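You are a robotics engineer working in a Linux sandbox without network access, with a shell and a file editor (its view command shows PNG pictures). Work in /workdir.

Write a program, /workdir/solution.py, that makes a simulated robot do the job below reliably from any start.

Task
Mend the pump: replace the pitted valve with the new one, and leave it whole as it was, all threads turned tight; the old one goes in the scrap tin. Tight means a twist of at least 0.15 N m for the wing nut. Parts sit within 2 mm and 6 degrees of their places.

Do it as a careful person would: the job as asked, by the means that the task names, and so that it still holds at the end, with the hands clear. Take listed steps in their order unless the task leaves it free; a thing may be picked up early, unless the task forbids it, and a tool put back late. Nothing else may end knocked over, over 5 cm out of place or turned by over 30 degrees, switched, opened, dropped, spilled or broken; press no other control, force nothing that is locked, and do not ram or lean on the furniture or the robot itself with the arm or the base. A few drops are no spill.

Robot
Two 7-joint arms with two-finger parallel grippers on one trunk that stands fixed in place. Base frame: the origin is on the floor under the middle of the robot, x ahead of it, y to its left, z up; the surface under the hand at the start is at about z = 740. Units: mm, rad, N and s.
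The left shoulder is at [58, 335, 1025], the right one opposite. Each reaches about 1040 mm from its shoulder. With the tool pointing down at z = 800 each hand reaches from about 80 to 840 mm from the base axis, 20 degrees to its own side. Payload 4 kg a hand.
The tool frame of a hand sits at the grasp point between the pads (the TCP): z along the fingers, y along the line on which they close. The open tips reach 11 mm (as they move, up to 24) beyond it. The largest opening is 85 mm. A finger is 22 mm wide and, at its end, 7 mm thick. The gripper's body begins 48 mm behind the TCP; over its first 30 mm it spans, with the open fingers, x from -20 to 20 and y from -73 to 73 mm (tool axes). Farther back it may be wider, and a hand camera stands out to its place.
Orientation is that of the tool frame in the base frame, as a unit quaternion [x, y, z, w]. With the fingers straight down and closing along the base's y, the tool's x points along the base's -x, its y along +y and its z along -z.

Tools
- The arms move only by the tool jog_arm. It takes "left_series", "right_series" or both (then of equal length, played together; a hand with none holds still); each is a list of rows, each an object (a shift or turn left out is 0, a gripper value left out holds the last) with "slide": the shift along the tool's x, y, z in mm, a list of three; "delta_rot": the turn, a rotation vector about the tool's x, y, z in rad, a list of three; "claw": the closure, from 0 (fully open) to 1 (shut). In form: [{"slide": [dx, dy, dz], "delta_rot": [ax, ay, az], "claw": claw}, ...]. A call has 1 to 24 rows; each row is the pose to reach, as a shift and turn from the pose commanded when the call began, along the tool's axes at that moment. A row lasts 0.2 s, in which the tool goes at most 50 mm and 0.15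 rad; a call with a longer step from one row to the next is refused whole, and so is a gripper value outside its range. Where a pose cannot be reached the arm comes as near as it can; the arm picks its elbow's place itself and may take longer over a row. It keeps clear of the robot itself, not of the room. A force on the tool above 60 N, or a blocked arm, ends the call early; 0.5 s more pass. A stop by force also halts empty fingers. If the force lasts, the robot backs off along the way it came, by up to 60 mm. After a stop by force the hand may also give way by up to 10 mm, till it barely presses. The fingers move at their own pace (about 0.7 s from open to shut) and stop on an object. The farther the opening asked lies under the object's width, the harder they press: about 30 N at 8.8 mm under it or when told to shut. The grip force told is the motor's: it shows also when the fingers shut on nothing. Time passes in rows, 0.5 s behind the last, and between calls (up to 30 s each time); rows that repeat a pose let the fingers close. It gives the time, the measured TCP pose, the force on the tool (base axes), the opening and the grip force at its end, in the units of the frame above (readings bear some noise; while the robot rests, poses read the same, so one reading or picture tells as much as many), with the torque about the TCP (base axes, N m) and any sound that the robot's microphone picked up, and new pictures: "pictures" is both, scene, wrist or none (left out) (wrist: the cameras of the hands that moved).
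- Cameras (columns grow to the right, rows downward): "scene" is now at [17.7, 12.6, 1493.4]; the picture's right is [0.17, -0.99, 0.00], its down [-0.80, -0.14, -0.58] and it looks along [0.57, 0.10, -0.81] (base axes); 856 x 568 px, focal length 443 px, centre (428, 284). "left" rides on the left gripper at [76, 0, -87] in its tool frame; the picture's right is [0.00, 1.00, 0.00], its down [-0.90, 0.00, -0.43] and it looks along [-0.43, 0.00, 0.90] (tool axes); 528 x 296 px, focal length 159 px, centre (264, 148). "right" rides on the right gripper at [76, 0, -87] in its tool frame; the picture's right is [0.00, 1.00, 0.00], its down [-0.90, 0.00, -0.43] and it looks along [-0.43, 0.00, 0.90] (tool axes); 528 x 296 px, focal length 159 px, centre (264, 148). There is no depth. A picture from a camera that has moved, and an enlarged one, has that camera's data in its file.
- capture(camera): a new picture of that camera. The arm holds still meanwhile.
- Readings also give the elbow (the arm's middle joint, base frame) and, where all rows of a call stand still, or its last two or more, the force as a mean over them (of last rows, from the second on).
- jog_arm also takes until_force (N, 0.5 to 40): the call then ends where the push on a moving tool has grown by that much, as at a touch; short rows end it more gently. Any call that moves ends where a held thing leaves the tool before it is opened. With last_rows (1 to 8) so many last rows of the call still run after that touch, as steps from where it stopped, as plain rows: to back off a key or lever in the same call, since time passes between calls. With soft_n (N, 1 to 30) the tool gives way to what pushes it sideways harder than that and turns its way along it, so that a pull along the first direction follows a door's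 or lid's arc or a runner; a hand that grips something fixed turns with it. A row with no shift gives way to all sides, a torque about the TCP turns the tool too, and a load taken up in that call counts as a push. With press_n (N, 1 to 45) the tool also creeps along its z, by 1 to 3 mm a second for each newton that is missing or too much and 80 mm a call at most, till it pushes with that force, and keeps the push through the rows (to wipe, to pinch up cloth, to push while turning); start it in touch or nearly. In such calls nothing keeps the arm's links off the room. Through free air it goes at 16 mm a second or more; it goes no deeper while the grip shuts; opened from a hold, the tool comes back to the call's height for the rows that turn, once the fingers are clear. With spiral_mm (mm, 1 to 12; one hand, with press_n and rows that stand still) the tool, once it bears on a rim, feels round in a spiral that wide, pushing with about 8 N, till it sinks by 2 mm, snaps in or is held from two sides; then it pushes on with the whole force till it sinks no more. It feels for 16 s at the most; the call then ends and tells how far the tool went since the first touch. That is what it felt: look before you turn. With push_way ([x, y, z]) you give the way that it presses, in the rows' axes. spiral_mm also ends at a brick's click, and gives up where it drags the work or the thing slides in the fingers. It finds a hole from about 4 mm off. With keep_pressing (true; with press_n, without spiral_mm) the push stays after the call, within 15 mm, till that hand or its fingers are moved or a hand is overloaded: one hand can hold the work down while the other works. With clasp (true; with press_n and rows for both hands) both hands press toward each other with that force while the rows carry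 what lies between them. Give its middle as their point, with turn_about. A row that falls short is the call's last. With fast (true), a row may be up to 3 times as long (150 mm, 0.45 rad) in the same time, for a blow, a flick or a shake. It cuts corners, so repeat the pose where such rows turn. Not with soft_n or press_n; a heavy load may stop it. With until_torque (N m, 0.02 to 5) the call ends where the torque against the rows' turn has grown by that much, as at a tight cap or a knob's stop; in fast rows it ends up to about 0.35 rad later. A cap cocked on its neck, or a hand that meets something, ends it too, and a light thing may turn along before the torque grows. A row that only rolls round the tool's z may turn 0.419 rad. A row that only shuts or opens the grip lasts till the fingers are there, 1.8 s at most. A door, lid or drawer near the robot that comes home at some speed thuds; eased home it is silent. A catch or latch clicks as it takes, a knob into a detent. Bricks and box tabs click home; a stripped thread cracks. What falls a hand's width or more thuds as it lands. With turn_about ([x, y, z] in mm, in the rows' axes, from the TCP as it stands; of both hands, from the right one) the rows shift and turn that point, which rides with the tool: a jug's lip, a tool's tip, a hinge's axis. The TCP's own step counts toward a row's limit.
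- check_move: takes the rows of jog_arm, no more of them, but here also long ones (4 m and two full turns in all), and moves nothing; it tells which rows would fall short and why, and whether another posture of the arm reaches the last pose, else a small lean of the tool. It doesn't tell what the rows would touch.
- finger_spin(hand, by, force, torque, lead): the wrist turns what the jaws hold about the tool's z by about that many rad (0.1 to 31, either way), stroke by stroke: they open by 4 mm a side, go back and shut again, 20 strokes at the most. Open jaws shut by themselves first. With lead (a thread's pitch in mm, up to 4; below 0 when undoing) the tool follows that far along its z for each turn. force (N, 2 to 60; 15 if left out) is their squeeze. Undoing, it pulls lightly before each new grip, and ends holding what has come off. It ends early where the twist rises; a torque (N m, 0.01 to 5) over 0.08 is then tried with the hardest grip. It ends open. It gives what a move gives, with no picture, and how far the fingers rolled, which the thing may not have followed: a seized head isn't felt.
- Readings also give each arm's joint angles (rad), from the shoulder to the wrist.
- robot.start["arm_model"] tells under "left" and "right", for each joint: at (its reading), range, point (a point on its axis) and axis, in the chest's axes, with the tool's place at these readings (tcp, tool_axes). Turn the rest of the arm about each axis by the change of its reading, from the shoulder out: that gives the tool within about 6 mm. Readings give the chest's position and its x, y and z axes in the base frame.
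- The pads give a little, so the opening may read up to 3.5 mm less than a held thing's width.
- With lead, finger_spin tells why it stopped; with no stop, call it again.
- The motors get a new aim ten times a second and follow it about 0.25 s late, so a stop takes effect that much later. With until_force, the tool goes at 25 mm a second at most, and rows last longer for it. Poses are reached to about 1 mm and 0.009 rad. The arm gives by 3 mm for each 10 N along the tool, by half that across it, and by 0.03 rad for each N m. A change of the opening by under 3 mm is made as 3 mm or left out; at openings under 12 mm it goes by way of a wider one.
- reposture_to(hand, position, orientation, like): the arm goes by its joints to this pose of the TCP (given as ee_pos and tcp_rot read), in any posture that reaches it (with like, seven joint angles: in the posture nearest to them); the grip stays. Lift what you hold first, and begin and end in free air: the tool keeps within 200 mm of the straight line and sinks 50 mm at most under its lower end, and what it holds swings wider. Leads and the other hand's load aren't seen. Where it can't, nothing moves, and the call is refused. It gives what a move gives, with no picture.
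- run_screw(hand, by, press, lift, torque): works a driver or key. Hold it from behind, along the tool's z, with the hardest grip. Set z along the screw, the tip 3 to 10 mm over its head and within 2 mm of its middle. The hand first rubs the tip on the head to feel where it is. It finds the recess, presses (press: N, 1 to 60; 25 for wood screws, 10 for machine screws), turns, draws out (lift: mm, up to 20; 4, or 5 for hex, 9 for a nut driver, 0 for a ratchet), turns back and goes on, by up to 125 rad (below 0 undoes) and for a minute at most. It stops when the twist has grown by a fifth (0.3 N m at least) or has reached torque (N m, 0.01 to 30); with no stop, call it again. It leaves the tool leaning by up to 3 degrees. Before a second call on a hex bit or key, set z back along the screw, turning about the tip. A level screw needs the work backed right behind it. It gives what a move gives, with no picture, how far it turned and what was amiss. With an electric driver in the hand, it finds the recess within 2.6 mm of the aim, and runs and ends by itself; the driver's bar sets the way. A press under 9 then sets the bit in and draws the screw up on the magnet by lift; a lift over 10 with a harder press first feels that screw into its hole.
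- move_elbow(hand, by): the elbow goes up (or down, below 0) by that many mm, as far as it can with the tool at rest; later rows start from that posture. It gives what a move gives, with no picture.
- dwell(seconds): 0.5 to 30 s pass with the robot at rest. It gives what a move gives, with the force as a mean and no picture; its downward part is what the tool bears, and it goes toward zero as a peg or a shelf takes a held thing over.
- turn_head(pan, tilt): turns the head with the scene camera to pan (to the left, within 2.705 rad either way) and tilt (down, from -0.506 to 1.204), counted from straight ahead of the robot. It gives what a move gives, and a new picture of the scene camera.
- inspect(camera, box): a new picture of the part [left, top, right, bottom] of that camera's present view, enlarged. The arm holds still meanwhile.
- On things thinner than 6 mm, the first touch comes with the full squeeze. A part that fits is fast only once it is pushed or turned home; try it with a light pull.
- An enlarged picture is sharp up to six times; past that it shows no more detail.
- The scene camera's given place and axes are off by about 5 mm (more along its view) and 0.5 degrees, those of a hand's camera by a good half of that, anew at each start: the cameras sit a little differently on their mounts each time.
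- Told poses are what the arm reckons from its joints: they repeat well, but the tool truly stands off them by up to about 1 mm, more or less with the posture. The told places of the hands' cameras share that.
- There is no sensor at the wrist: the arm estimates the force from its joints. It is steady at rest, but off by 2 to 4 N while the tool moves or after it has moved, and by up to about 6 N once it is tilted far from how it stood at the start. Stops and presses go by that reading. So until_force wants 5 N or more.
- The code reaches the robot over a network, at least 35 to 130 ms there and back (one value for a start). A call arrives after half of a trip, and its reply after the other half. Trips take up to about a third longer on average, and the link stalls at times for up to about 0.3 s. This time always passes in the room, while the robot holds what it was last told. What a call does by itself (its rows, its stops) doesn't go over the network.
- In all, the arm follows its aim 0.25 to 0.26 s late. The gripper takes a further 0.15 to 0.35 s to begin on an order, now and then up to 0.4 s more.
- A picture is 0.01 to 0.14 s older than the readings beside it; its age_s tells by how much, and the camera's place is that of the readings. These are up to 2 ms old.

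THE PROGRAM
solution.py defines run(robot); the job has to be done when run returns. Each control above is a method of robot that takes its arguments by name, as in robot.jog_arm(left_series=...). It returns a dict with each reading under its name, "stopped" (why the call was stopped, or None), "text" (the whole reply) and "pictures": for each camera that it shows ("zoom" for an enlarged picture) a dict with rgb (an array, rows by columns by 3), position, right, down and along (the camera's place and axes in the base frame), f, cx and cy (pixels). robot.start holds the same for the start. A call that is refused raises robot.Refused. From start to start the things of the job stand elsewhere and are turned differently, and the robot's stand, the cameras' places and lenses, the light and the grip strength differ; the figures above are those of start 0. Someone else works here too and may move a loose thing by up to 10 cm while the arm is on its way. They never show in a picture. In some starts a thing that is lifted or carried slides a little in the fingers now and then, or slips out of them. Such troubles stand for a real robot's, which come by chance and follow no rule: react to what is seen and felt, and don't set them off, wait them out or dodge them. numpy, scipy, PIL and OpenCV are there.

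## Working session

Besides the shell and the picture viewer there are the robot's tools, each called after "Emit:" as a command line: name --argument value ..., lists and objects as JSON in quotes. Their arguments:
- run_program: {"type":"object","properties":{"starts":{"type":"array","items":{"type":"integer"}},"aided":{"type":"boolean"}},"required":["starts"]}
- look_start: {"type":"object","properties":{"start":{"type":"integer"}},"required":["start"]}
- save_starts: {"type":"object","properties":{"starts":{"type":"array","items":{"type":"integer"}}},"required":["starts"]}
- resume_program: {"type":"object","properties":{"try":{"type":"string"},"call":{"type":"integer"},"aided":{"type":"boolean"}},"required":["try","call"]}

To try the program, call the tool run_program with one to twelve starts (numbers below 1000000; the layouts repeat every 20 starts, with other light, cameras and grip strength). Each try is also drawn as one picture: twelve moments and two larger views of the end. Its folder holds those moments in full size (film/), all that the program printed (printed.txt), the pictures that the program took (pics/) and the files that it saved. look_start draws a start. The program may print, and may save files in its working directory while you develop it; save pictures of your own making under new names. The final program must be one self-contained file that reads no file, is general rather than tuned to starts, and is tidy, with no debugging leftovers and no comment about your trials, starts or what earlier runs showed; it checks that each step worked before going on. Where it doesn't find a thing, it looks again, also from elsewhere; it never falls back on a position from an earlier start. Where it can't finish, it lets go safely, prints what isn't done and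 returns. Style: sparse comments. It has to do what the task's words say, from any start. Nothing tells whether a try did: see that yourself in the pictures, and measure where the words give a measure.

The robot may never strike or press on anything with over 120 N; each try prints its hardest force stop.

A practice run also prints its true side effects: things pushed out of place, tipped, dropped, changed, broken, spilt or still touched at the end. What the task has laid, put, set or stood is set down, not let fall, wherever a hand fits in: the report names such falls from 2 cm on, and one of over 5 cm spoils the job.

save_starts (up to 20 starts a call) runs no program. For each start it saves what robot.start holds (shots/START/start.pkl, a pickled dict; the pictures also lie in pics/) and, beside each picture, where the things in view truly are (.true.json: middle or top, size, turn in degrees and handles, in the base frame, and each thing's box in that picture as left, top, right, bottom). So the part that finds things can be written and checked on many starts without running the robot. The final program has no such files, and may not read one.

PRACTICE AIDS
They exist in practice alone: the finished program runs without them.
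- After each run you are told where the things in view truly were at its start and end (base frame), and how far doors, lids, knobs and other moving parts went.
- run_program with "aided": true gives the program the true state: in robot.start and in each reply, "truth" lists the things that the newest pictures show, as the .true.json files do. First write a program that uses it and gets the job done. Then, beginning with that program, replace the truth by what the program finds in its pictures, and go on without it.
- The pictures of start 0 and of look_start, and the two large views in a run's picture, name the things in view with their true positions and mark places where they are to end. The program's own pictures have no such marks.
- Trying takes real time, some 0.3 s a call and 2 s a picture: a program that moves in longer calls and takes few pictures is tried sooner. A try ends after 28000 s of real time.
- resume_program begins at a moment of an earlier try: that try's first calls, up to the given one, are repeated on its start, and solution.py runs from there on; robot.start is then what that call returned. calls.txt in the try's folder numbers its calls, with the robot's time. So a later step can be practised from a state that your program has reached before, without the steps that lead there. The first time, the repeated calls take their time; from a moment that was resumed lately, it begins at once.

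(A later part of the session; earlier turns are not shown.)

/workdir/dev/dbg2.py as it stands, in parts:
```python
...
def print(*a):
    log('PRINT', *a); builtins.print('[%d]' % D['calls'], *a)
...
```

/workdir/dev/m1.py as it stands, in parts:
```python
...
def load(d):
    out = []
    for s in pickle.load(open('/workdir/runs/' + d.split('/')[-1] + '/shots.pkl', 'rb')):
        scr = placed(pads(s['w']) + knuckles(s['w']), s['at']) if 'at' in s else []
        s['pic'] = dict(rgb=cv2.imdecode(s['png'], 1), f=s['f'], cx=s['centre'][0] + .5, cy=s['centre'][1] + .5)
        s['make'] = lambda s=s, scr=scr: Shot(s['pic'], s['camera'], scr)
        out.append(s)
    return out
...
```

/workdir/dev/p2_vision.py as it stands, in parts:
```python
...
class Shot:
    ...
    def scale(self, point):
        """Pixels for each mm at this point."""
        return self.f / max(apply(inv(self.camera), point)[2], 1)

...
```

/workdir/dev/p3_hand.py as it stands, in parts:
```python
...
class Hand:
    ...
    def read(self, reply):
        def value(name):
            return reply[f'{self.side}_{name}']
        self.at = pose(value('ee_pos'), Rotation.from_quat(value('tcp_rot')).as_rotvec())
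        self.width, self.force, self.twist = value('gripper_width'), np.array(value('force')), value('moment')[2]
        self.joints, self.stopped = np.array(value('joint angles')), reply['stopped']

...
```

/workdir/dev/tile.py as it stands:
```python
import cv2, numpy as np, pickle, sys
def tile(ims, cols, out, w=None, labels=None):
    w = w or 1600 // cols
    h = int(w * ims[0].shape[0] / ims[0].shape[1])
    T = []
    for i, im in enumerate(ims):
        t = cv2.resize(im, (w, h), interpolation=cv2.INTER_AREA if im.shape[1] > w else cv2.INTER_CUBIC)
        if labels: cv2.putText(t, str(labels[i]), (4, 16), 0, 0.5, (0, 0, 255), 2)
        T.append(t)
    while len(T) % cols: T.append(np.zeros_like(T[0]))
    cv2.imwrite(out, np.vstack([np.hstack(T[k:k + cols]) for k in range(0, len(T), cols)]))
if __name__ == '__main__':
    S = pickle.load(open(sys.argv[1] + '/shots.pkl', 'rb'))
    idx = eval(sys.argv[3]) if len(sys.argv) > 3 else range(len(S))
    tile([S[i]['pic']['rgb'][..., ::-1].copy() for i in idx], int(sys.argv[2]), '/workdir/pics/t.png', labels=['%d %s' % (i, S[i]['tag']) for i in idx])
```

Emit:
run_program --starts '[60,61,62,63,65,69,70,71,75,78]' --aided true

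```text
start 60: the program ran to its end; ended at 418 s after 189 calls; force stops 0; side effects: none; picture: runs/026_start60/film.png
truly, at the start (base frame, mm): new valve middle [721.0, 251.0, 773.0], turned -132.0 degrees; air vessel middle [615.0, 50.0, 838.0], turned -90.0 degrees; clamp bar middle [615.0, 50.0, 864.0], turned -90.0 degrees; wing nut middle [615.0, 90.0, 879.0], turned -90.0 degrees; wing nut middle [615.0, 10.0, 879.0], turned -90.0 degrees; pump tin top [625.0, -89.0, 759.0], turned -86.0 degrees; scrap tin middle [625.0, -89.0, 766.0], turned -86.0 degrees; feed pump middle [645.0, 50.0, 817.0], turned -90.0 degrees; grease cup middle [475.0, 365.0, 758.0], turned -90.0 degrees; pump kit board middle [610.0, 50.0, 758.0], turned -90.0 degrees; wooden tray middle [570.0, -370.0, 754.0], turned -90.0 degrees; safety valve middle [555.0, 365.0, 769.0], turned -90.0 degrees
truly, at the end (base frame, mm): new valve middle [727.0, 232.0, 767.0], turned 35.0 degrees; air vessel middle [615.0, 49.0, 838.0], turned -91.0 degrees; clamp bar middle [536.0, 78.0, 760.0], turned -90.0 degrees; wing nut middle [131.0, -186.0, 56.0], turned 57.0 degrees; wing nut middle [617.0, -233.0, 760.0], turned 146.0 degrees; pump tin top [625.0, -89.0, 759.0], turned -86.0 degrees; feed pump middle [645.0, 50.0, 817.0], turned -90.0 degrees; safety valve middle [555.0, 365.0, 769.0], turned -90.0 degrees; wooden tray middle [570.0, -370.0, 754.0], turned -90.0 degrees; pump kit board middle [610.0, 50.0, 758.0], turned -90.0 degrees; carrying block middle [670.0, 445.0, 752.0], turned -90.0 degrees; engine lamp middle [553.0, 435.0, 773.0], turned -90.0 degrees; leaflet middle [961.0, 28.0, 873.0], turned -89.0 degrees; grease cup middle [475.0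, 365.0, 758.0], turned -90.0 degrees; leaflet middle [959.0, 470.0, 873.0], turned -90.0 degrees; whistle middle [555.0, 500.0, 777.0], turned -90.0 degrees
DROP left wing nut 0 [  0.1  39.8 130.4] (53.0, 0)
DROP right wing nut 1 [   2.1 -283.2    3.4] (146.0, 85)
DROP clamp bar 2 [-78.9  27.8   3.4] (-90.0, 0)
DROP air vessel 0 [ 0.1 -1.2 81.4] (-91.0, 0)
TROUBLE pitted valve the pitted valve is not where it was
DROP new valve 1 [112.1 181.8  10.4] (35.0, 111)

start 61: the program ran to its end; ended at 425 s after 196 calls; force stops 0; side effects: pump worn on the floor; pump worn was dropped, not set down; picture: runs/026_start61/film.png
truly, at the start (base frame, mm): new valve middle [565.0, 121.0, 773.0], turned 31.0 degrees; air vessel middle [515.0, 0.0, 838.0], turned -90.0 degrees; clamp bar middle [515.0, 0.0, 864.0], turned -90.0 degrees; wing nut middle [515.0, 40.0, 879.0], turned -90.0 degrees; wing nut middle [515.0, -40.0, 879.0], turned -90.0 degrees; pump tin top [580.0, -175.0, 759.0], turned -90.0 degrees; scrap tin middle [580.0, -175.0, 766.0], turned -90.0 degrees; wooden tray middle [470.0, -420.0, 754.0], turned -90.0 degrees; safety valve middle [455.0, 315.0, 769.0], turned -90.0 degrees; feed pump middle [545.0, 0.0, 817.0], turned -90.0 degrees; grease cup middle [375.0, 315.0, 758.0], turned -90.0 degrees; pump kit board middle [510.0, 0.0, 758.0], turned -90.0 degrees; engine lamp middle [453.0, 385.0, 773.0], turned -90.0 degrees; grease cup middle [375.0, 385.0, 758.0], turned -90.0 degrees
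truly, at the end (base frame, mm): new valve middle [514.0, 1.0, 820.0], turned 50.0 degrees; air vessel middle [477.0, -33.0, 794.0], turned -90.0 degrees; clamp bar middle [408.0, -19.0, 760.0], turned -43.0 degrees; wing nut middle [421.0, 73.0, 762.0], turned -36.0 degrees; wing nut middle [388.0, -155.0, 763.0], turned -167.0 degrees; pitted valve middle [349.0, 10.0, 12.0], turned -33.0 degrees; pump tin top [580.0, -175.0, 759.0], turned -90.0 degrees; feed pump middle [545.0, 0.0, 817.0], turned -90.0 degrees; pump kit board middle [510.0, 0.0, 758.0], turned -90.0 degrees; whistle middle [455.0, 450.0, 777.0], turned -90.0 degrees; engine lamp middle [453.0, 385.0, 773.0], turned -90.0 degrees; scrap tin middle [580.0, -175.0, 766.0], turned -90.0 degrees; engine lamp middle [373.0, 450.0, 773.0], turned -90.0 degrees; carrying block middle [570.0, 395.0, 752.0], turned -90.0 degrees; grease cup middle [375.0, 385.0, 758.0], turned -90.0 degrees; safety valve middle [455.0, 315.0, 769.0], turned -90.0 degrees
DROP left wing nut 2 [-94.4  74.1   6.8] (-36.0, 119)
DROP right wing nut 0 [ -0.4 -38.9 131.8] (52.0, 0)
DROP clamp bar 1 [-107.4  -17.9    4.8] (-43.0, 0)
DROP air vessel 2 [-38.4 -31.9  38.8] (-90.0, 0)
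DROP pitted valve 1 [-166.4   11.1 -743.2] (-33.0, 111)
DROP new valve 1 [-1.4  2.1 64.8] (50.0, 87)

start 62: the program ran to its end; ended at 472 s after 196 calls; force stops 0; side effects: none; picture: runs/026_start62/film.png
truly, at the start (base frame, mm): new valve middle [449.0, 229.0, 773.0], turned 159.0 degrees; air vessel middle [465.0, 0.0, 838.0], turned -90.0 degrees; clamp bar middle [465.0, 0.0, 864.0], turned -90.0 degrees; wing nut middle [465.0, 40.0, 879.0], turned -90.0 degrees; wing nut middle [465.0, -40.0, 879.0], turned -90.0 degrees; pump tin top [530.0, -175.0, 759.0], turned -90.0 degrees; scrap tin middle [530.0, -175.0, 766.0], turned -90.0 degrees; feed pump middle [495.0, 0.0, 817.0], turned -90.0 degrees; safety valve middle [405.0, 315.0, 769.0], turned -90.0 degrees; pump kit board middle [460.0, 0.0, 758.0], turned -90.0 degrees; grease cup middle [325.0, 315.0, 758.0], turned -90.0 degrees; engine lamp middle [403.0, 385.0, 773.0], turned -90.0 degrees; grease cup middle [325.0, 385.0, 758.0], turned -90.0 degrees; wooden tray middle [420.0, -420.0, 754.0], turned -90.0 degrees; whistle middle [405.0, 450.0, 777.0], turned -90.0 degrees; carrying block middle [520.0, 395.0, 752.0], turned -90.0 degrees
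truly, at the end (base frame, mm): new valve middle [351.0, 210.0, 773.0], turned 163.0 degrees; air vessel middle [465.0, -1.0, 838.0], turned -90.0 degrees; clamp bar middle [465.0, -1.0, 864.0], turned -90.0 degrees; wing nut middle [418.0, 87.0, 765.0], turned 79.0 degrees; wing nut middle [465.0, -41.0, 887.0], turned 66.0 degrees; pump tin top [530.0, -175.0, 759.0], turned -90.0 degrees; safety valve middle [405.0, 315.0, 769.0], turned -90.0 degrees; grease cup middle [325.0, 315.0, 758.0], turned -90.0 degrees; engine lamp middle [403.0, 385.0, 773.0], turned -90.0 degrees; carrying block middle [520.0, 395.0, 752.0], turned -90.0 degrees; wooden tray middle [420.0, -420.0, 754.0], turned -90.0 degrees; grease cup middle [325.0, 385.0, 758.0], turned -90.0 degrees; whistle middle [405.0, 450.0, 777.0], turned -90.0 degrees; feed pump middle [495.0, -1.0, 817.0], turned -90.0 degrees; pump kit board middle [460.0, 0.0, 758.0], turned -90.0 degrees; engine lamp middle [323.0, 450.0, 773.0], turned -90.0 degrees
DROP left wing nut 2 [-47.1  86.6   9.8] (79.0, 0)
DROP right wing nut 0 [ -0.1 -41.4 131.8] (66.0, 0)
DROP clamp bar 0 [ -0.1  -1.4 108.8] (-90.0, 0)
TROUBLE air vessel the air vessel is not where it was
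TROUBLE pitted valve the pump is not to be found
TROUBLE new valve the new valve is not where it was

start 63: the program ran to its end; ended at 479 s after 206 calls; force stops 0; side effects: none; picture: runs/026_start63/film.png
truly, at the start (base frame, mm): new valve middle [584.0, 55.0, 773.0], turned -68.0 degrees; air vessel middle [465.0, -100.0, 838.0], turned -90.0 degrees; clamp bar middle [465.0, -100.0, 864.0], turned -90.0 degrees; wing nut middle [465.0, -60.0, 879.0], turned -90.0 degrees; wing nut middle [465.0, -140.0, 879.0], turned -90.0 degrees; pump tin top [530.0, -275.0, 759.0], turned -90.0 degrees; feed pump middle [495.0, -100.0, 817.0], turned -90.0 degrees; pump kit board middle [460.0, -100.0, 758.0], turned -90.0 degrees; safety valve middle [405.0, 215.0, 769.0], turned -90.0 degrees; scrap tin middle [530.0, -275.0, 766.0], turned -90.0 degrees; carrying block middle [520.0, 295.0, 752.0], turned -90.0 degrees; engine lamp middle [403.0, 285.0, 773.0], turned -90.0 degrees; grease cup middle [325.0, 215.0, 758.0], turned -90.0 degrees; leaflet middle [811.0, -145.0, 873.0], turned -90.0 degrees
truly, at the end (base frame, mm): new valve middle [451.0, -7.0, 767.0], turned 82.0 degrees; air vessel middle [465.0, -100.0, 838.0], turned -90.0 degrees; clamp bar middle [465.0, -100.0, 864.0], turned -90.0 degrees; wing nut middle [465.0, -60.0, 887.0], turned -51.0 degrees; wing nut middle [465.0, -140.0, 887.0], turned -56.0 degrees; pump tin top [530.0, -275.0, 759.0], turned -90.0 degrees; feed pump middle [495.0, -100.0, 817.0], turned -90.0 degrees; pump kit board middle [460.0, -100.0, 758.0], turned -90.0 degrees; wooden tray middle [420.0, -520.0, 754.0], turned -90.0 degrees; safety valve middle [405.0, 215.0, 769.0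], turned -90.0 degrees; grease cup middle [325.0, 215.0, 758.0], turned -90.0 degrees; scrap tin middle [530.0, -275.0, 766.0], turned -90.0 degrees; duster middle [673.0, -510.0, 753.0], its own corners [[563.0, -408.0, 745.0], [572.0, -623.0, 741.0], [780.0, -638.0, 741.0], [784.0, -385.0, 741.0]], 37% lying open; engine lamp middle [403.0, 285.0, 773.0], turned -90.0 degrees; carrying block middle [520.0, 295.0, 752.0], turned -90.0 degrees; grease cup middle [325.0, 285.0, 758.0], turned -90.0 degrees
DROP left wing nut 0 [  0.2  40.1 131.9] (-60.0, 0)
DROP right wing nut 0 [  0.2 -39.9 131.9] (-57.0, 0)
DROP clamp bar 0 [  0.2   0.1 108.9] (-90.0, 0)
TROUBLE air vessel the air vessel is not where it was
TROUBLE pitted valve the pump is not to be found
DROP new valve 1 [-13.8  93.1  11.9] (82.0, 111)

start 65: the program ran to its end; ended at 447 s after 197 calls; force stops 0; side effects: none; picture: runs/026_start65/film.png
truly, at the start (base frame, mm): new valve middle [491.0, 4.0, 773.0], turned 12.0 degrees; air vessel middle [565.0, -100.0, 838.0], turned -90.0 degrees; clamp bar middle [565.0, -100.0, 864.0], turned -90.0 degrees; wing nut middle [565.0, -60.0, 879.0], turned -90.0 degrees; wing nut middle [565.0, -140.0, 879.0], turned -90.0 degrees; pump tin top [630.0, -275.0, 759.0], turned -90.0 degrees; safety valve middle [505.0, 215.0, 769.0], turned -90.0 degrees; grease cup middle [425.0, 215.0, 758.0], turned -90.0 degrees; engine lamp middle [503.0, 285.0, 773.0], turned -90.0 degrees; grease cup middle [425.0, 285.0, 758.0], turned -90.0 degrees; whistle middle [505.0, 350.0, 777.0], turned -90.0 degrees; engine lamp middle [423.0, 350.0, 773.0], turned -90.0 degrees; feed pump middle [595.0, -100.0, 817.0], turned -90.0 degrees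; scrap tin middle [630.0, -275.0, 766.0], turned -90.0 degrees; pump kit board middle [560.0, -100.0, 758.0], turned -90.0 degrees; carrying block middle [620.0, 295.0, 752.0], turned -90.0 degrees
truly, at the end (base frame, mm): new valve middle [490.0, 3.0, 773.0], turned 12.0 degrees; air vessel middle [564.0, -100.0, 838.0], turned -90.0 degrees; clamp bar middle [564.0, -100.0, 864.0], turned -90.0 degrees; wing nut middle [446.0, -90.0, 765.0], turned -93.0 degrees; wing nut middle [515.0, -53.0, 777.0], turned 170.0 degrees; pump tin top [630.0, -275.0, 759.0], turned -90.0 degrees; feed pump middle [595.0, -100.0, 817.0], turned -90.0 degrees; pump kit board middle [560.0, -100.0, 758.0], turned -90.0 degrees; whistle middle [505.0, 350.0, 777.0], turned -90.0 degrees; engine lamp middle [423.0, 350.0, 773.0], turned -90.0 degrees; safety valve middle [505.0, 215.0, 769.0], turned -90.0 degrees; engine lamp middle [503.0, 285.0, 773.0], turned -90.0 degrees; grease cup middle [425.0, 215.0, 758.0], turned -90.0 degrees; grease cup middle [425.0, 285.0, 758.0], turned -90.0 degrees; carrying block middle [620.0, 295.0, 752.0], turned -90.0 degrees; scrap tin middle [630.0, -275.0, 766.0], turned -90.0 degrees
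DROP left wing nut 1 [-119.1   10.7   10. ] (-93.0, 0)
DROP right wing nut 2 [-50.1  47.7  22. ] (170.0, 0)
TROUBLE clamp bar the clamp bar slipped out of the fingers
TROUBLE air vessel the air vessel is not where it was
TROUBLE pitted valve the pump is not to be found
DROP new valve 0 [-75.1 103.7  18. ] (12.0, 0)

start 69: the program ran to its end; ended at 434 s after 197 calls; force stops 0; side effects: pump nut1 is still touched; pump vessel was dropped, not set down; pump bridge was dropped, not set down; picture: runs/026_start69/film.png
truly, at the start (base frame, mm): new valve middle [448.0, 282.0, 773.0], turned -164.0 degrees; air vessel middle [465.0, 50.0, 838.0], turned -90.0 degrees; clamp bar middle [465.0, 50.0, 864.0], turned -90.0 degrees; wing nut middle [465.0, 90.0, 879.0], turned -90.0 degrees; wing nut middle [465.0, 10.0, 879.0], turned -90.0 degrees; pump tin top [530.0, -125.0, 759.0], turned -90.0 degrees; safety valve middle [405.0, 365.0, 769.0], turned -90.0 degrees; grease cup middle [325.0, 365.0, 758.0], turned -90.0 degrees; scrap tin middle [530.0, -125.0, 766.0], turned -90.0 degrees; engine lamp middle [403.0, 435.0, 773.0], turned -90.0 degrees; grease cup middle [325.0, 435.0, 758.0], turned -90.0 degrees; feed pump middle [495.0, 50.0, 817.0], turned -90.0 degrees; pump kit board middle [460.0, 50.0, 758.0], turned -90.0 degrees; whistle middle [405.0, 500.0, 777.0], turned -90.0 degrees; engine lamp middle [323.0, 500.0, 773.0], turned -90.0 degrees; carrying block middle [520.0, 445.0, 752.0], turned -90.0 degrees
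truly, at the end (base frame, mm): new valve middle [449.0, 282.0, 773.0], turned -179.0 degrees; air vessel middle [340.0, -57.0, 773.0], turned -61.0 degrees; clamp bar middle [173.0, 72.0, 51.0], turned 91.0 degrees; wing nut middle [99.0, 140.0, 56.0], turned -84.0 degrees; wing nut middle [28.0, 114.0, 147.0], turned -176.0 degrees; pitted valve middle [465.0, 49.0, 816.0], turned -89.0 degrees; pump tin top [530.0, -125.0, 759.0], turned -90.0 degrees; safety valve middle [405.0, 365.0, 769.0], turned -90.0 degrees; grease cup middle [325.0, 365.0, 758.0], turned -90.0 degrees; engine lamp middle [403.0, 435.0, 773.0], turned -90.0 degrees; grease cup middle [325.0, 435.0, 758.0], turned -90.0 degrees; carrying block middle [520.0, 445.0, 752.0], turned -90.0 degrees; wooden tray middle [420.0, -370.0, 754.0], turned -90.0 degrees; feed pump middle [495.0, 49.0, 817.0], turned -90.0 degrees; pump kit board middle [460.0, 50.0, 758.0], turned -90.0 degrees; whistle middle [405.0, 500.0, 777.0], turned -90.0 degrees
DROP left wing nut 0 [  0.1  40.1 131.8] (69.0, 0)
DROP right wing nut 0 [  0.1 -40.9 131.8] (50.0, 0)
DROP clamp bar 1 [-291.9   22.1 -704.2] (91.0, 0)
DROP air vessel 1 [-124.9 -106.9   17.8] (-61.0, 95)
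DROP pitted valve 0 [ 0.1 -0.9 60.8] (-89.0, 0)
DROP new valve 0 [-15.9 232.1  17.8] (-179.0, 0)

start 70: the program ran to its end; ended at 429 s after 198 calls; force stops 0; side effects: pump valve was dropped, not set down; pump vessel was dropped, not set down; pump bridge was dropped, not set down; picture: runs/026_start70/film.png
truly, at the start (base frame, mm): new valve middle [704.0, 148.0, 773.0], turned 76.0 degrees; air vessel middle [565.0, 50.0, 838.0], turned -90.0 degrees; clamp bar middle [565.0, 50.0, 864.0], turned -90.0 degrees; wing nut middle [565.0, 90.0, 879.0], turned -90.0 degrees; wing nut middle [565.0, 10.0, 879.0], turned -90.0 degrees; pump tin top [630.0, -125.0, 759.0], turned -90.0 degrees; grease cup middle [425.0, 365.0, 758.0], turned -90.0 degrees; safety valve middle [505.0, 365.0, 769.0], turned -90.0 degrees; scrap tin middle [630.0, -125.0, 766.0], turned -90.0 degrees; grease cup middle [425.0, 435.0, 758.0], turned -90.0 degrees; feed pump middle [595.0, 50.0, 817.0], turned -90.0 degrees; engine lamp middle [503.0, 435.0, 773.0], turned -90.0 degrees; pump kit board middle [560.0, 50.0, 758.0], turned -90.0 degrees; wooden tray middle [520.0, -370.0, 754.0], turned -90.0 degrees; engine lamp middle [423.0, 500.0, 773.0], turned -90.0 degrees; whistle middle [505.0, 500.0, 777.0], turned -90.0 degrees
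truly, at the end (base frame, mm): new valve middle [777.0, -91.0, 761.0], turned 91.0 degrees; air vessel middle [525.0, 95.0, 794.0], turned -89.0 degrees; clamp bar middle [404.0, 42.0, 758.0], turned -119.0 degrees; wing nut middle [553.0, 132.0, 768.0], turned 89.0 degrees; wing nut middle [501.0, -84.0, 762.0], turned -155.0 degrees; pitted valve middle [571.0, 46.0, 822.0], turned -90.0 degrees; pump tin top [630.0, -125.0, 759.0], turned -90.0 degrees; scrap tin middle [630.0, -125.0, 766.0], turned -90.0 degrees; whistle middle [505.0, 500.0, 777.0], turned -90.0 degrees; engine lamp middle [503.0, 435.0, 773.0], turned -90.0 degrees; engine lamp middle [423.0, 500.0, 773.0], turned -90.0 degrees; grease cup middle [425.0, 435.0, 758.0], turned -90.0 degrees; safety valve middle [505.0, 365.0, 769.0], turned -90.0 degrees; feed pump middle [595.0, 49.0, 817.0], turned -90.0 degrees; grease cup middle [425.0, 365.0, 758.0], turned -90.0 degrees; leaflet middle [941.0, 13.0, 873.0], turned -95.0 degrees
DROP left wing nut 1 [-12.   81.7  12.7] (87.0, 53)
DROP right wing nut 1 [ -64.  -134.3    6.7] (-155.0, 119)
DROP clamp bar 2 [-161.    -8.3    2.7] (-119.0, 19)
DROP air vessel 2 [-40.   44.7  38.7] (-89.0, 0)
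DROP pitted valve 0 [ 6.  -5.3 66.7] (-91.0, 33)
DROP new valve 1 [ 212.  -141.3    5.7] (91.0, 0)

start 71: the program ran to its end; ended at 473 s after 208 calls; force stops 0; side effects: none; picture: runs/026_start71/film.png
truly, at the start (base frame, mm): new valve middle [464.0, 147.0, 773.0], turned -162.0 degrees; air vessel middle [465.0, -50.0, 838.0], turned -90.0 degrees; clamp bar middle [465.0, -50.0, 864.0], turned -90.0 degrees; wing nut middle [465.0, -10.0, 879.0], turned -90.0 degrees; wing nut middle [465.0, -90.0, 879.0], turned -90.0 degrees; pump tin top [530.0, -225.0, 759.0], turned -90.0 degrees; safety valve middle [405.0, 265.0, 769.0], turned -90.0 degrees; scrap tin middle [530.0, -225.0, 766.0], turned -90.0 degrees; grease cup middle [325.0, 265.0, 758.0], turned -90.0 degrees; engine lamp middle [403.0, 335.0, 773.0], turned -90.0 degrees; feed pump middle [495.0, -50.0, 817.0], turned -90.0 degrees; grease cup middle [325.0, 335.0, 758.0], turned -90.0 degrees; pump kit board middle [460.0, -50.0, 758.0], turned -90.0 degrees; whistle middle [405.0, 400.0, 777.0], turned -90.0 degrees; carrying block middle [520.0, 345.0, 752.0], turned -90.0 degrees; engine lamp middle [323.0, 400.0, 773.0], turned -90.0 degrees
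truly, at the end (base frame, mm): new valve middle [479.0, 120.0, 767.0], turned -154.0 degrees; air vessel middle [465.0, -50.0, 838.0], turned -90.0 degrees; clamp bar middle [465.0, -50.0, 864.0], turned -90.0 degrees; wing nut middle [391.0, -91.0, 765.0], turned -56.0 degrees; wing nut middle [441.0, -84.0, 777.0], turned -77.0 degrees; pump tin top [530.0, -225.0, 759.0], turned -90.0 degrees; feed pump middle [495.0, -50.0, 817.0], turned -90.0 degrees; safety valve middle [405.0, 265.0, 769.0], turned -90.0 degrees; pump kit board middle [460.0, -50.0, 758.0], turned -90.0 degrees; wooden tray middle [420.0, -470.0, 754.0], turned -90.0 degrees; grease cup middle [325.0, 265.0, 758.0], turned -90.0 degrees; engine lamp middle [403.0, 335.0, 773.0], turned -90.0 degrees; carrying block middle [520.0, 345.0, 752.0], turned -90.0 degrees; duster middle [673.0, -460.0, 753.0], its own corners [[563.0, -358.0, 745.0], [573.0, -572.0, 741.0], [780.0, -588.0, 741.0], [784.0, -335.0, 741.0]], 37% lying open; grease cup middle [325.0, 335.0, 758.0], turned -90.0 degrees; whistle middle [405.0, 400.0, 777.0], turned -90.0 degrees
DROP left wing nut 2 [-73.8 -41.    9.4] (-56.0, 0)
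DROP right wing nut 1 [-23.8 -34.   21.4] (-77.0, 0)
DROP clamp bar 0 [  0.2  -0.  108.4] (-90.0, 0)
TROUBLE air vessel the air vessel is not where it was
TROUBLE pitted valve the pump is not to be found
DROP new valve 0 [ 14.2 170.   11.4] (-154.0, 111)

start 75: the program ran to its end; ended at 488 s after 206 calls; force stops 0; side effects: none; picture: runs/026_start75/film.png
truly, at the start (base frame, mm): new valve middle [578.0, 28.0, 773.0], turned -11.0 degrees; air vessel middle [565.0, -100.0, 838.0], turned -90.0 degrees; clamp bar middle [565.0, -100.0, 864.0], turned -90.0 degrees; wing nut middle [565.0, -60.0, 879.0], turned -90.0 degrees; wing nut middle [565.0, -140.0, 879.0], turned -90.0 degrees; pump tin top [630.0, -275.0, 759.0], turned -90.0 degrees; safety valve middle [505.0, 215.0, 769.0], turned -90.0 degrees; grease cup middle [425.0, 215.0, 758.0], turned -90.0 degrees; feed pump middle [595.0, -100.0, 817.0], turned -90.0 degrees; engine lamp middle [503.0, 285.0, 773.0], turned -90.0 degrees; grease cup middle [425.0, 285.0, 758.0], turned -90.0 degrees; pump kit board middle [560.0, -100.0, 758.0], turned -90.0 degrees; whistle middle [505.0, 350.0, 777.0], turned -90.0 degrees; engine lamp middle [423.0, 350.0, 773.0], turned -90.0 degrees; scrap tin middle [630.0, -275.0, 766.0], turned -90.0 degrees; carrying block middle [620.0, 295.0, 752.0], turned -90.0 degrees
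truly, at the end (base frame, mm): new valve middle [577.0, 27.0, 773.0], turned -12.0 degrees; air vessel middle [565.0, -100.0, 838.0], turned -90.0 degrees; clamp bar middle [565.0, -100.0, 864.0], turned -90.0 degrees; wing nut middle [565.0, -60.0, 887.0], turned 123.0 degrees; wing nut middle [565.0, -140.0, 887.0], turned -65.0 degrees; pump tin top [630.0, -275.0, 759.0], turned -90.0 degrees; feed pump middle [595.0, -100.0, 817.0], turned -90.0 degrees; pump kit board middle [560.0, -100.0, 758.0], turned -90.0 degrees; wooden tray middle [520.0, -520.0, 754.0], turned -90.0 degrees; safety valve middle [505.0, 215.0, 769.0], turned -90.0 degrees; grease cup middle [425.0, 215.0, 758.0], turned -90.0 degrees; engine lamp middle [503.0, 285.0, 773.0], turned -90.0 degrees; carrying block middle [620.0, 295.0, 752.0], turned -90.0 degrees; scrap tin middle [630.0, -275.0, 766.0], turned -90.0 degrees; leaflet middle [899.0, -128.0, 873.0], turned -90.0 degrees; grease cup middle [425.0, 285.0, 758.0], turned -90.0 degrees
DROP left wing nut 0 [ -0.7  40.6 131.5] (123.0, 0)
DROP right wing nut 0 [ -0.7 -39.4 131.5] (-66.0, 0)
DROP clamp bar 0 [ -0.7   0.6 108.5] (-90.0, 0)
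TROUBLE air vessel the air vessel is not where it was
TROUBLE pitted valve the pump is not to be found
DROP new valve 0 [ 11.3 127.6  17.5] (-12.0, 0)

start 78: the program ran to its end; ended at 415 s after 188 calls; force stops 0; side effects: pump nut0 on the floor; picture: runs/026_start78/film.png
truly, at the start (base frame, mm): new valve middle [596.0, 102.0, 773.0], turned 93.0 degrees; air vessel middle [565.0, 0.0, 838.0], turned -90.0 degrees; clamp bar middle [565.0, 0.0, 864.0], turned -90.0 degrees; wing nut middle [565.0, 40.0, 879.0], turned -90.0 degrees; wing nut middle [565.0, -40.0, 879.0], turned -90.0 degrees; pump tin top [630.0, -175.0, 759.0], turned -90.0 degrees; grease cup middle [425.0, 315.0, 758.0], turned -90.0 degrees; safety valve middle [505.0, 315.0, 769.0], turned -90.0 degrees; grease cup middle [425.0, 385.0, 758.0], turned -90.0 degrees; engine lamp middle [503.0, 385.0, 773.0], turned -90.0 degrees; engine lamp middle [423.0, 450.0, 773.0], turned -90.0 degrees; whistle middle [505.0, 450.0, 777.0], turned -90.0 degrees; feed pump middle [595.0, 0.0, 817.0], turned -90.0 degrees; scrap tin middle [630.0, -175.0, 766.0], turned -90.0 degrees; pump kit board middle [560.0, 0.0, 758.0], turned -90.0 degrees; carrying block middle [620.0, 395.0, 752.0], turned -90.0 degrees
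truly, at the end (base frame, mm): new valve middle [654.0, -104.0, 767.0], turned 2.0 degrees; air vessel middle [565.0, -1.0, 838.0], turned -89.0 degrees; clamp bar middle [454.0, 31.0, 760.0], turned -109.0 degrees; wing nut middle [366.0, 43.0, 8.0], turned -66.0 degrees; wing nut middle [501.0, -62.0, 771.0], turned -10.0 degrees; pump tin top [630.0, -175.0, 759.0], turned -90.0 degrees; feed pump middle [595.0, -1.0, 817.0], turned -90.0 degrees; scrap tin middle [630.0, -175.0, 766.0], turned -90.0 degrees; pump kit board middle [560.0, 0.0, 758.0], turned -90.0 degrees; whistle middle [505.0, 450.0, 777.0], turned -90.0 degrees; engine lamp middle [423.0, 450.0, 773.0], turned -90.0 degrees; engine lamp middle [503.0, 385.0, 773.0], turned -90.0 degrees; grease cup middle [425.0, 385.0, 758.0], turned -90.0 degrees; safety valve middle [505.0, 315.0, 769.0], turned -90.0 degrees; leaflet middle [911.0, -59.0, 873.0], turned -88.0 degrees; grease cup middle [425.0, 315.0, 758.0], turned -90.0 degrees
DROP left wing nut 1 [ -5.5  21.8 124.9] (75.0, 1)
DROP right wing nut 0 [ -0.5 -41.2 131.9] (73.0, 0)
DROP clamp bar 1 [-111.5   30.8    4.9] (-109.0, 180)
DROP air vessel 0 [-0.5 -1.2 82.9] (-89.0, 0)
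TROUBLE pitted valve the pitted valve is not where it was
DROP new valve 2 [  88.5 -104.2   11.9] (2.0, 111)
```

```bash
cd /workdir; grep -n -B6 -A3 'left the tool' runs/026_start65/log.txt | cut -c1-220 | sed 's/ q [-0-9. ]* e[0-9]*//' | tail -12; grep -c 'left the tool' runs/026_start*/log.txt; grep 'follow pump' runs/026_start71/log.txt | cut -c1-110 | head -12
cat > /tmp/a1.py <<'E'
exec(open('/workdir/dev/m1.py').read())
ims, lab = [], []
for d in sorted(glob.glob('/workdir/runs/026_*')):
    for s in load(d):
        if s['tag'] == 'near' and s['c'][2] > 700:
            ims.append(s['pic']['rgb'][..., ::-1]); lab.append('%s %d %s' % (d[-2:], s['call'], s['part'].split()[-1]))
print(len(ims))
tile(ims, 7, '/workdir/pics/t.png', labels=lab, w=280)
E
python3 /tmp/a1.py
```

```text
159- 124  303.9   see right clamp bar
160- 125  303.9    * follow clamp bar 0.87 [ 564.4 -100.6  859.1] h1.57 t0.0 err [-0.6 -0.6 -0.2] tyaw -90.0 ttilt 0 cpu 0.1
161- 125  303.9    -> True
162- 126  304.8   . r 1 [ 564.2 -100.8  920.9] y-1.57 w 39.9 F [-1.3, -1.1, -0.8] M 0.06 
163- 127  306.9   . r 8 [ 564.5 -100.5  884.9] y-1.57 w 39.9 F [-0.2, -1.0, -1.6] M 0.22 
164- 128  308.2   . r 1 [ 564.4 -100.5  884.8] y-1.57 w 21.9 F [-0.3, -1.1, -1.5] M 0.23 
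165: 129  309.6  . r 6 [ 564.7 -100.6  904.4] y-1.57 w 0.0 F [-0.8, -0.5, -1.4] M -0.03 stopped in row 5 (right hand): the held thing left the tool; the commanded pose is now the meas
166- 129  309.6  recover
167- 130  310.7   . r 1 [ 564.5 -100.6  904.3] y-1.57 w 26.1 F [-0.7, -0.8, -1.6] M -0.04 
168- 131  312.3   . r 5 [ 564.4 -101.1  924.5] y-1.57 w 26.1 F [-0.9, -0.5, -2.2] M -0.04 
runs/026_start60/log.txt:0
runs/026_start61/log.txt:0
runs/026_start62/log.txt:0
runs/026_start63/log.txt:0
runs/026_start65/log.txt:1
runs/026_start69/log.txt:0
runs/026_start70/log.txt:0
runs/026_start71/log.txt:0
runs/026_start75/log.txt:0
runs/026_start78/log.txt:0
   9   19.9     * follow pump 0.75 [464.8 -50.  755.6] h-0.00 t0.0 err [-0.2  0.   0.6] tyaw -90.0 ttilt 0 cpu
  11   23.0   * follow pump 0.75 [471.5 -45.3 755.6] h0.00 t0.0 no truth cpu 0.3
  17   35.8    * follow pump 0.74 [465.  -50.2 755.7] h0.00 t0.0 err [-0.  -0.2  0.7] tyaw -90.0 ttilt 0 cpu 0
  70  166.1    * follow pump 0.75 [465.  -49.9 755.7] h-0.00 t0.0 err [0.  0.1 0.7] tyaw -90.0 ttilt 0 cpu 0.3
 123  297.0    * follow pump 0.76 [464.8 -50.3 755.8] h0.00 t0.0 err [-0.2 -0.3  0.8] tyaw -90.0 ttilt 0 cpu 0
 140  319.7    * follow pump 0.55 [464.6 -50.  755.8] h-0.00 t0.0 err [-0.4  0.   0.8] tyaw -90.0 ttilt 0 cpu 
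 147  328.7    * follow pump 0.45 [464.5 -50.1 755.5] h-0.00 t0.0 err [-0.5 -0.1  0.5] tyaw -90.0 ttilt 0 cpu 
 151  339.1    * follow pump 0.45 [464.9 -49.9 755.5] h-0.00 t0.0 err [-0.1  0.   0.5] tyaw -90.0 ttilt 0 cpu 
 155  352.7    * follow pump 0.44 [464.8 -50.1 756. ] h-0.00 t0.0 err [-0.2 -0.1  1. ] tyaw -90.0 ttilt 0 cpu 
 157  357.3    * follow pump 0.20 [756.9 -56.  755.8] h0.13 t0.0 err [291.7  -2.1   0.8] tyaw -90.0 ttilt 0 cp
 161  367.6    * follow pump 0.45 [465.  -50.1 755.7] h-0.00 t0.0 err [ 0.  -0.2  0.7] tyaw -90.0 ttilt 0 cpu 
 165  377.7    * follow pump 0.45 [464.9 -50.4 755.7] h-0.00 t0.0 err [-0.1 -0.4  0.7] tyaw -90.0 ttilt 0 cpu 
44
```

View /workdir/pics/t.png

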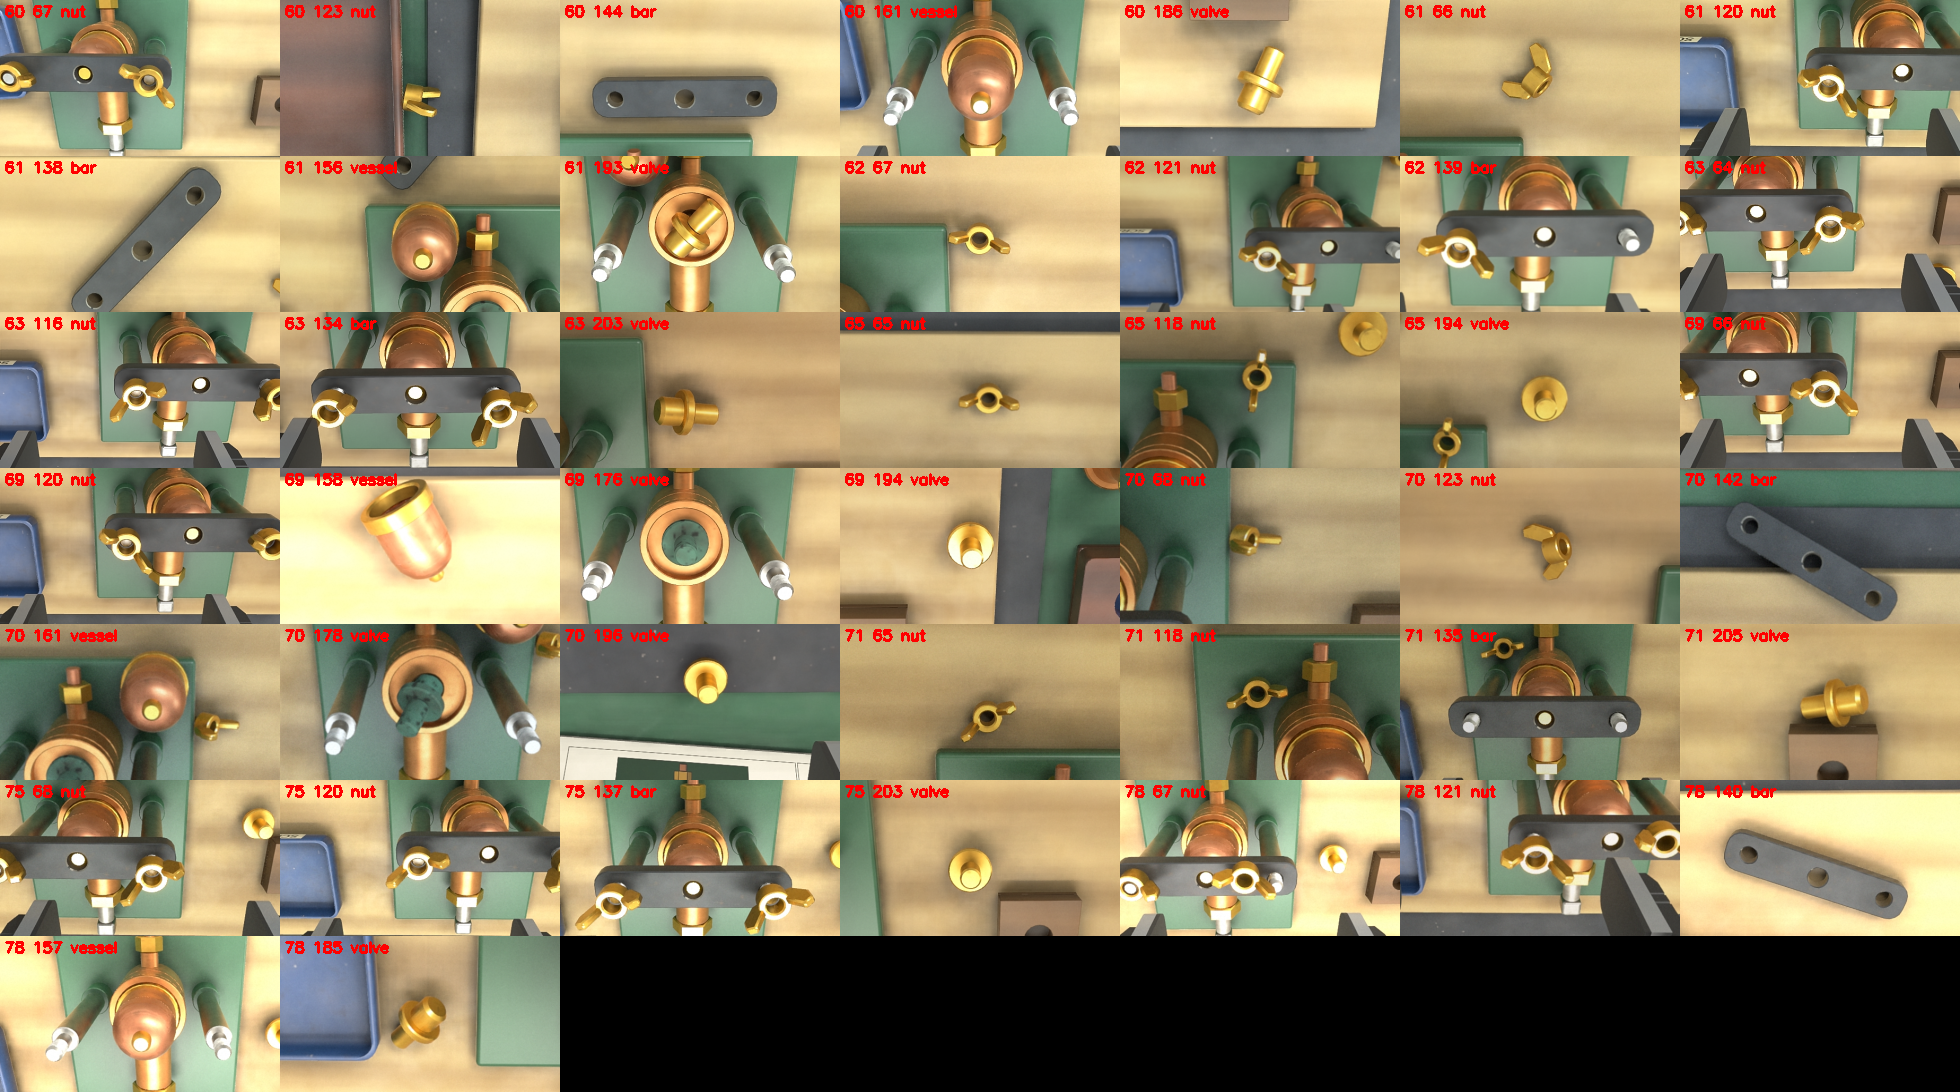

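```bash
cd /workdir; cat > /tmp/a3.py <<'E'
exec(open('/workdir/dev/m1.py').read())
ims, lab = [], []
for d in ['026_start60','026_start61','026_start70','026_start69']:
    S = load(d); first = [s for s in S if s['tag']=='first'][0]['make']()
    for s in [s for s in S if s['tag']=='after'][1::2]:
        sh = s['make']()
        diff = cv2.GaussianBlur(sh.lab - first.lab, (0,0), 1.2)
        med = np.median(diff.reshape(-1,3), 0)
        m = np.linalg.norm(diff - med, axis=2)
        print(d, s['part'], med, np.percentile(m, [50, 90, 97]), sh.scale(s['near']), sh.size)
        im = sh.rgb[..., ::-1].copy()//2; im[m>5] = (0,200,255); im[m>10] = (0,0,255)
        ims.append(im); lab.append(d[-2:]+' '+s['part'])
tile(ims, 3, '/workdir/pics/t.png', labels=lab, w=640)
E
python3 /tmp/a3.py
```

```text
026_start60 right wing nut [0.01 0.   0.  ] [0.79 1.44 2.01] 0.6698273254301575 [856 568]
026_start60 air vessel [ 0. -0. -0.] [0.81 1.51 2.45] 0.6681880875706702 [856 568]
026_start61 right wing nut [-0.08  0.01 -0.01] [0.79 1.45 2.1 ] 0.6754064810341858 [856 568]
026_start61 air vessel [-0.15  0.01 -0.02] [0.81 1.54 4.64] 0.6751395907823768 [856 568]
026_start61 new valve [-0.14  0.01 -0.02] [0.82 1.62 6.44] 0.6522549389416155 [856 568]
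026_start70 right wing nut [ 0.02 -0.   -0.  ] [0.39 0.81 2.07] 0.6557955129008226 [856 568]
026_start70 air vessel [0.05 0.01 0.  ] [0.5  1.51 4.69] 0.6561489008939421 [856 568]
026_start70 new valve [0.03 0.   0.  ] [0.44 1.18 6.06] 0.599326439331882 [856 568]
026_start69 right wing nut [ 0.01 -0.    0.  ] [0.36 0.74 2.41] 0.6763832751432328 [856 568]
026_start69 air vessel [ 0.06 -0.   -0.  ] [0.42 1.18 5.43] 0.6734993906718134 [856 568]
026_start69 new valve [ 0.06 -0.    0.  ] [0.43 1.29 6.14] 0.6658586595577943 [856 568]
```

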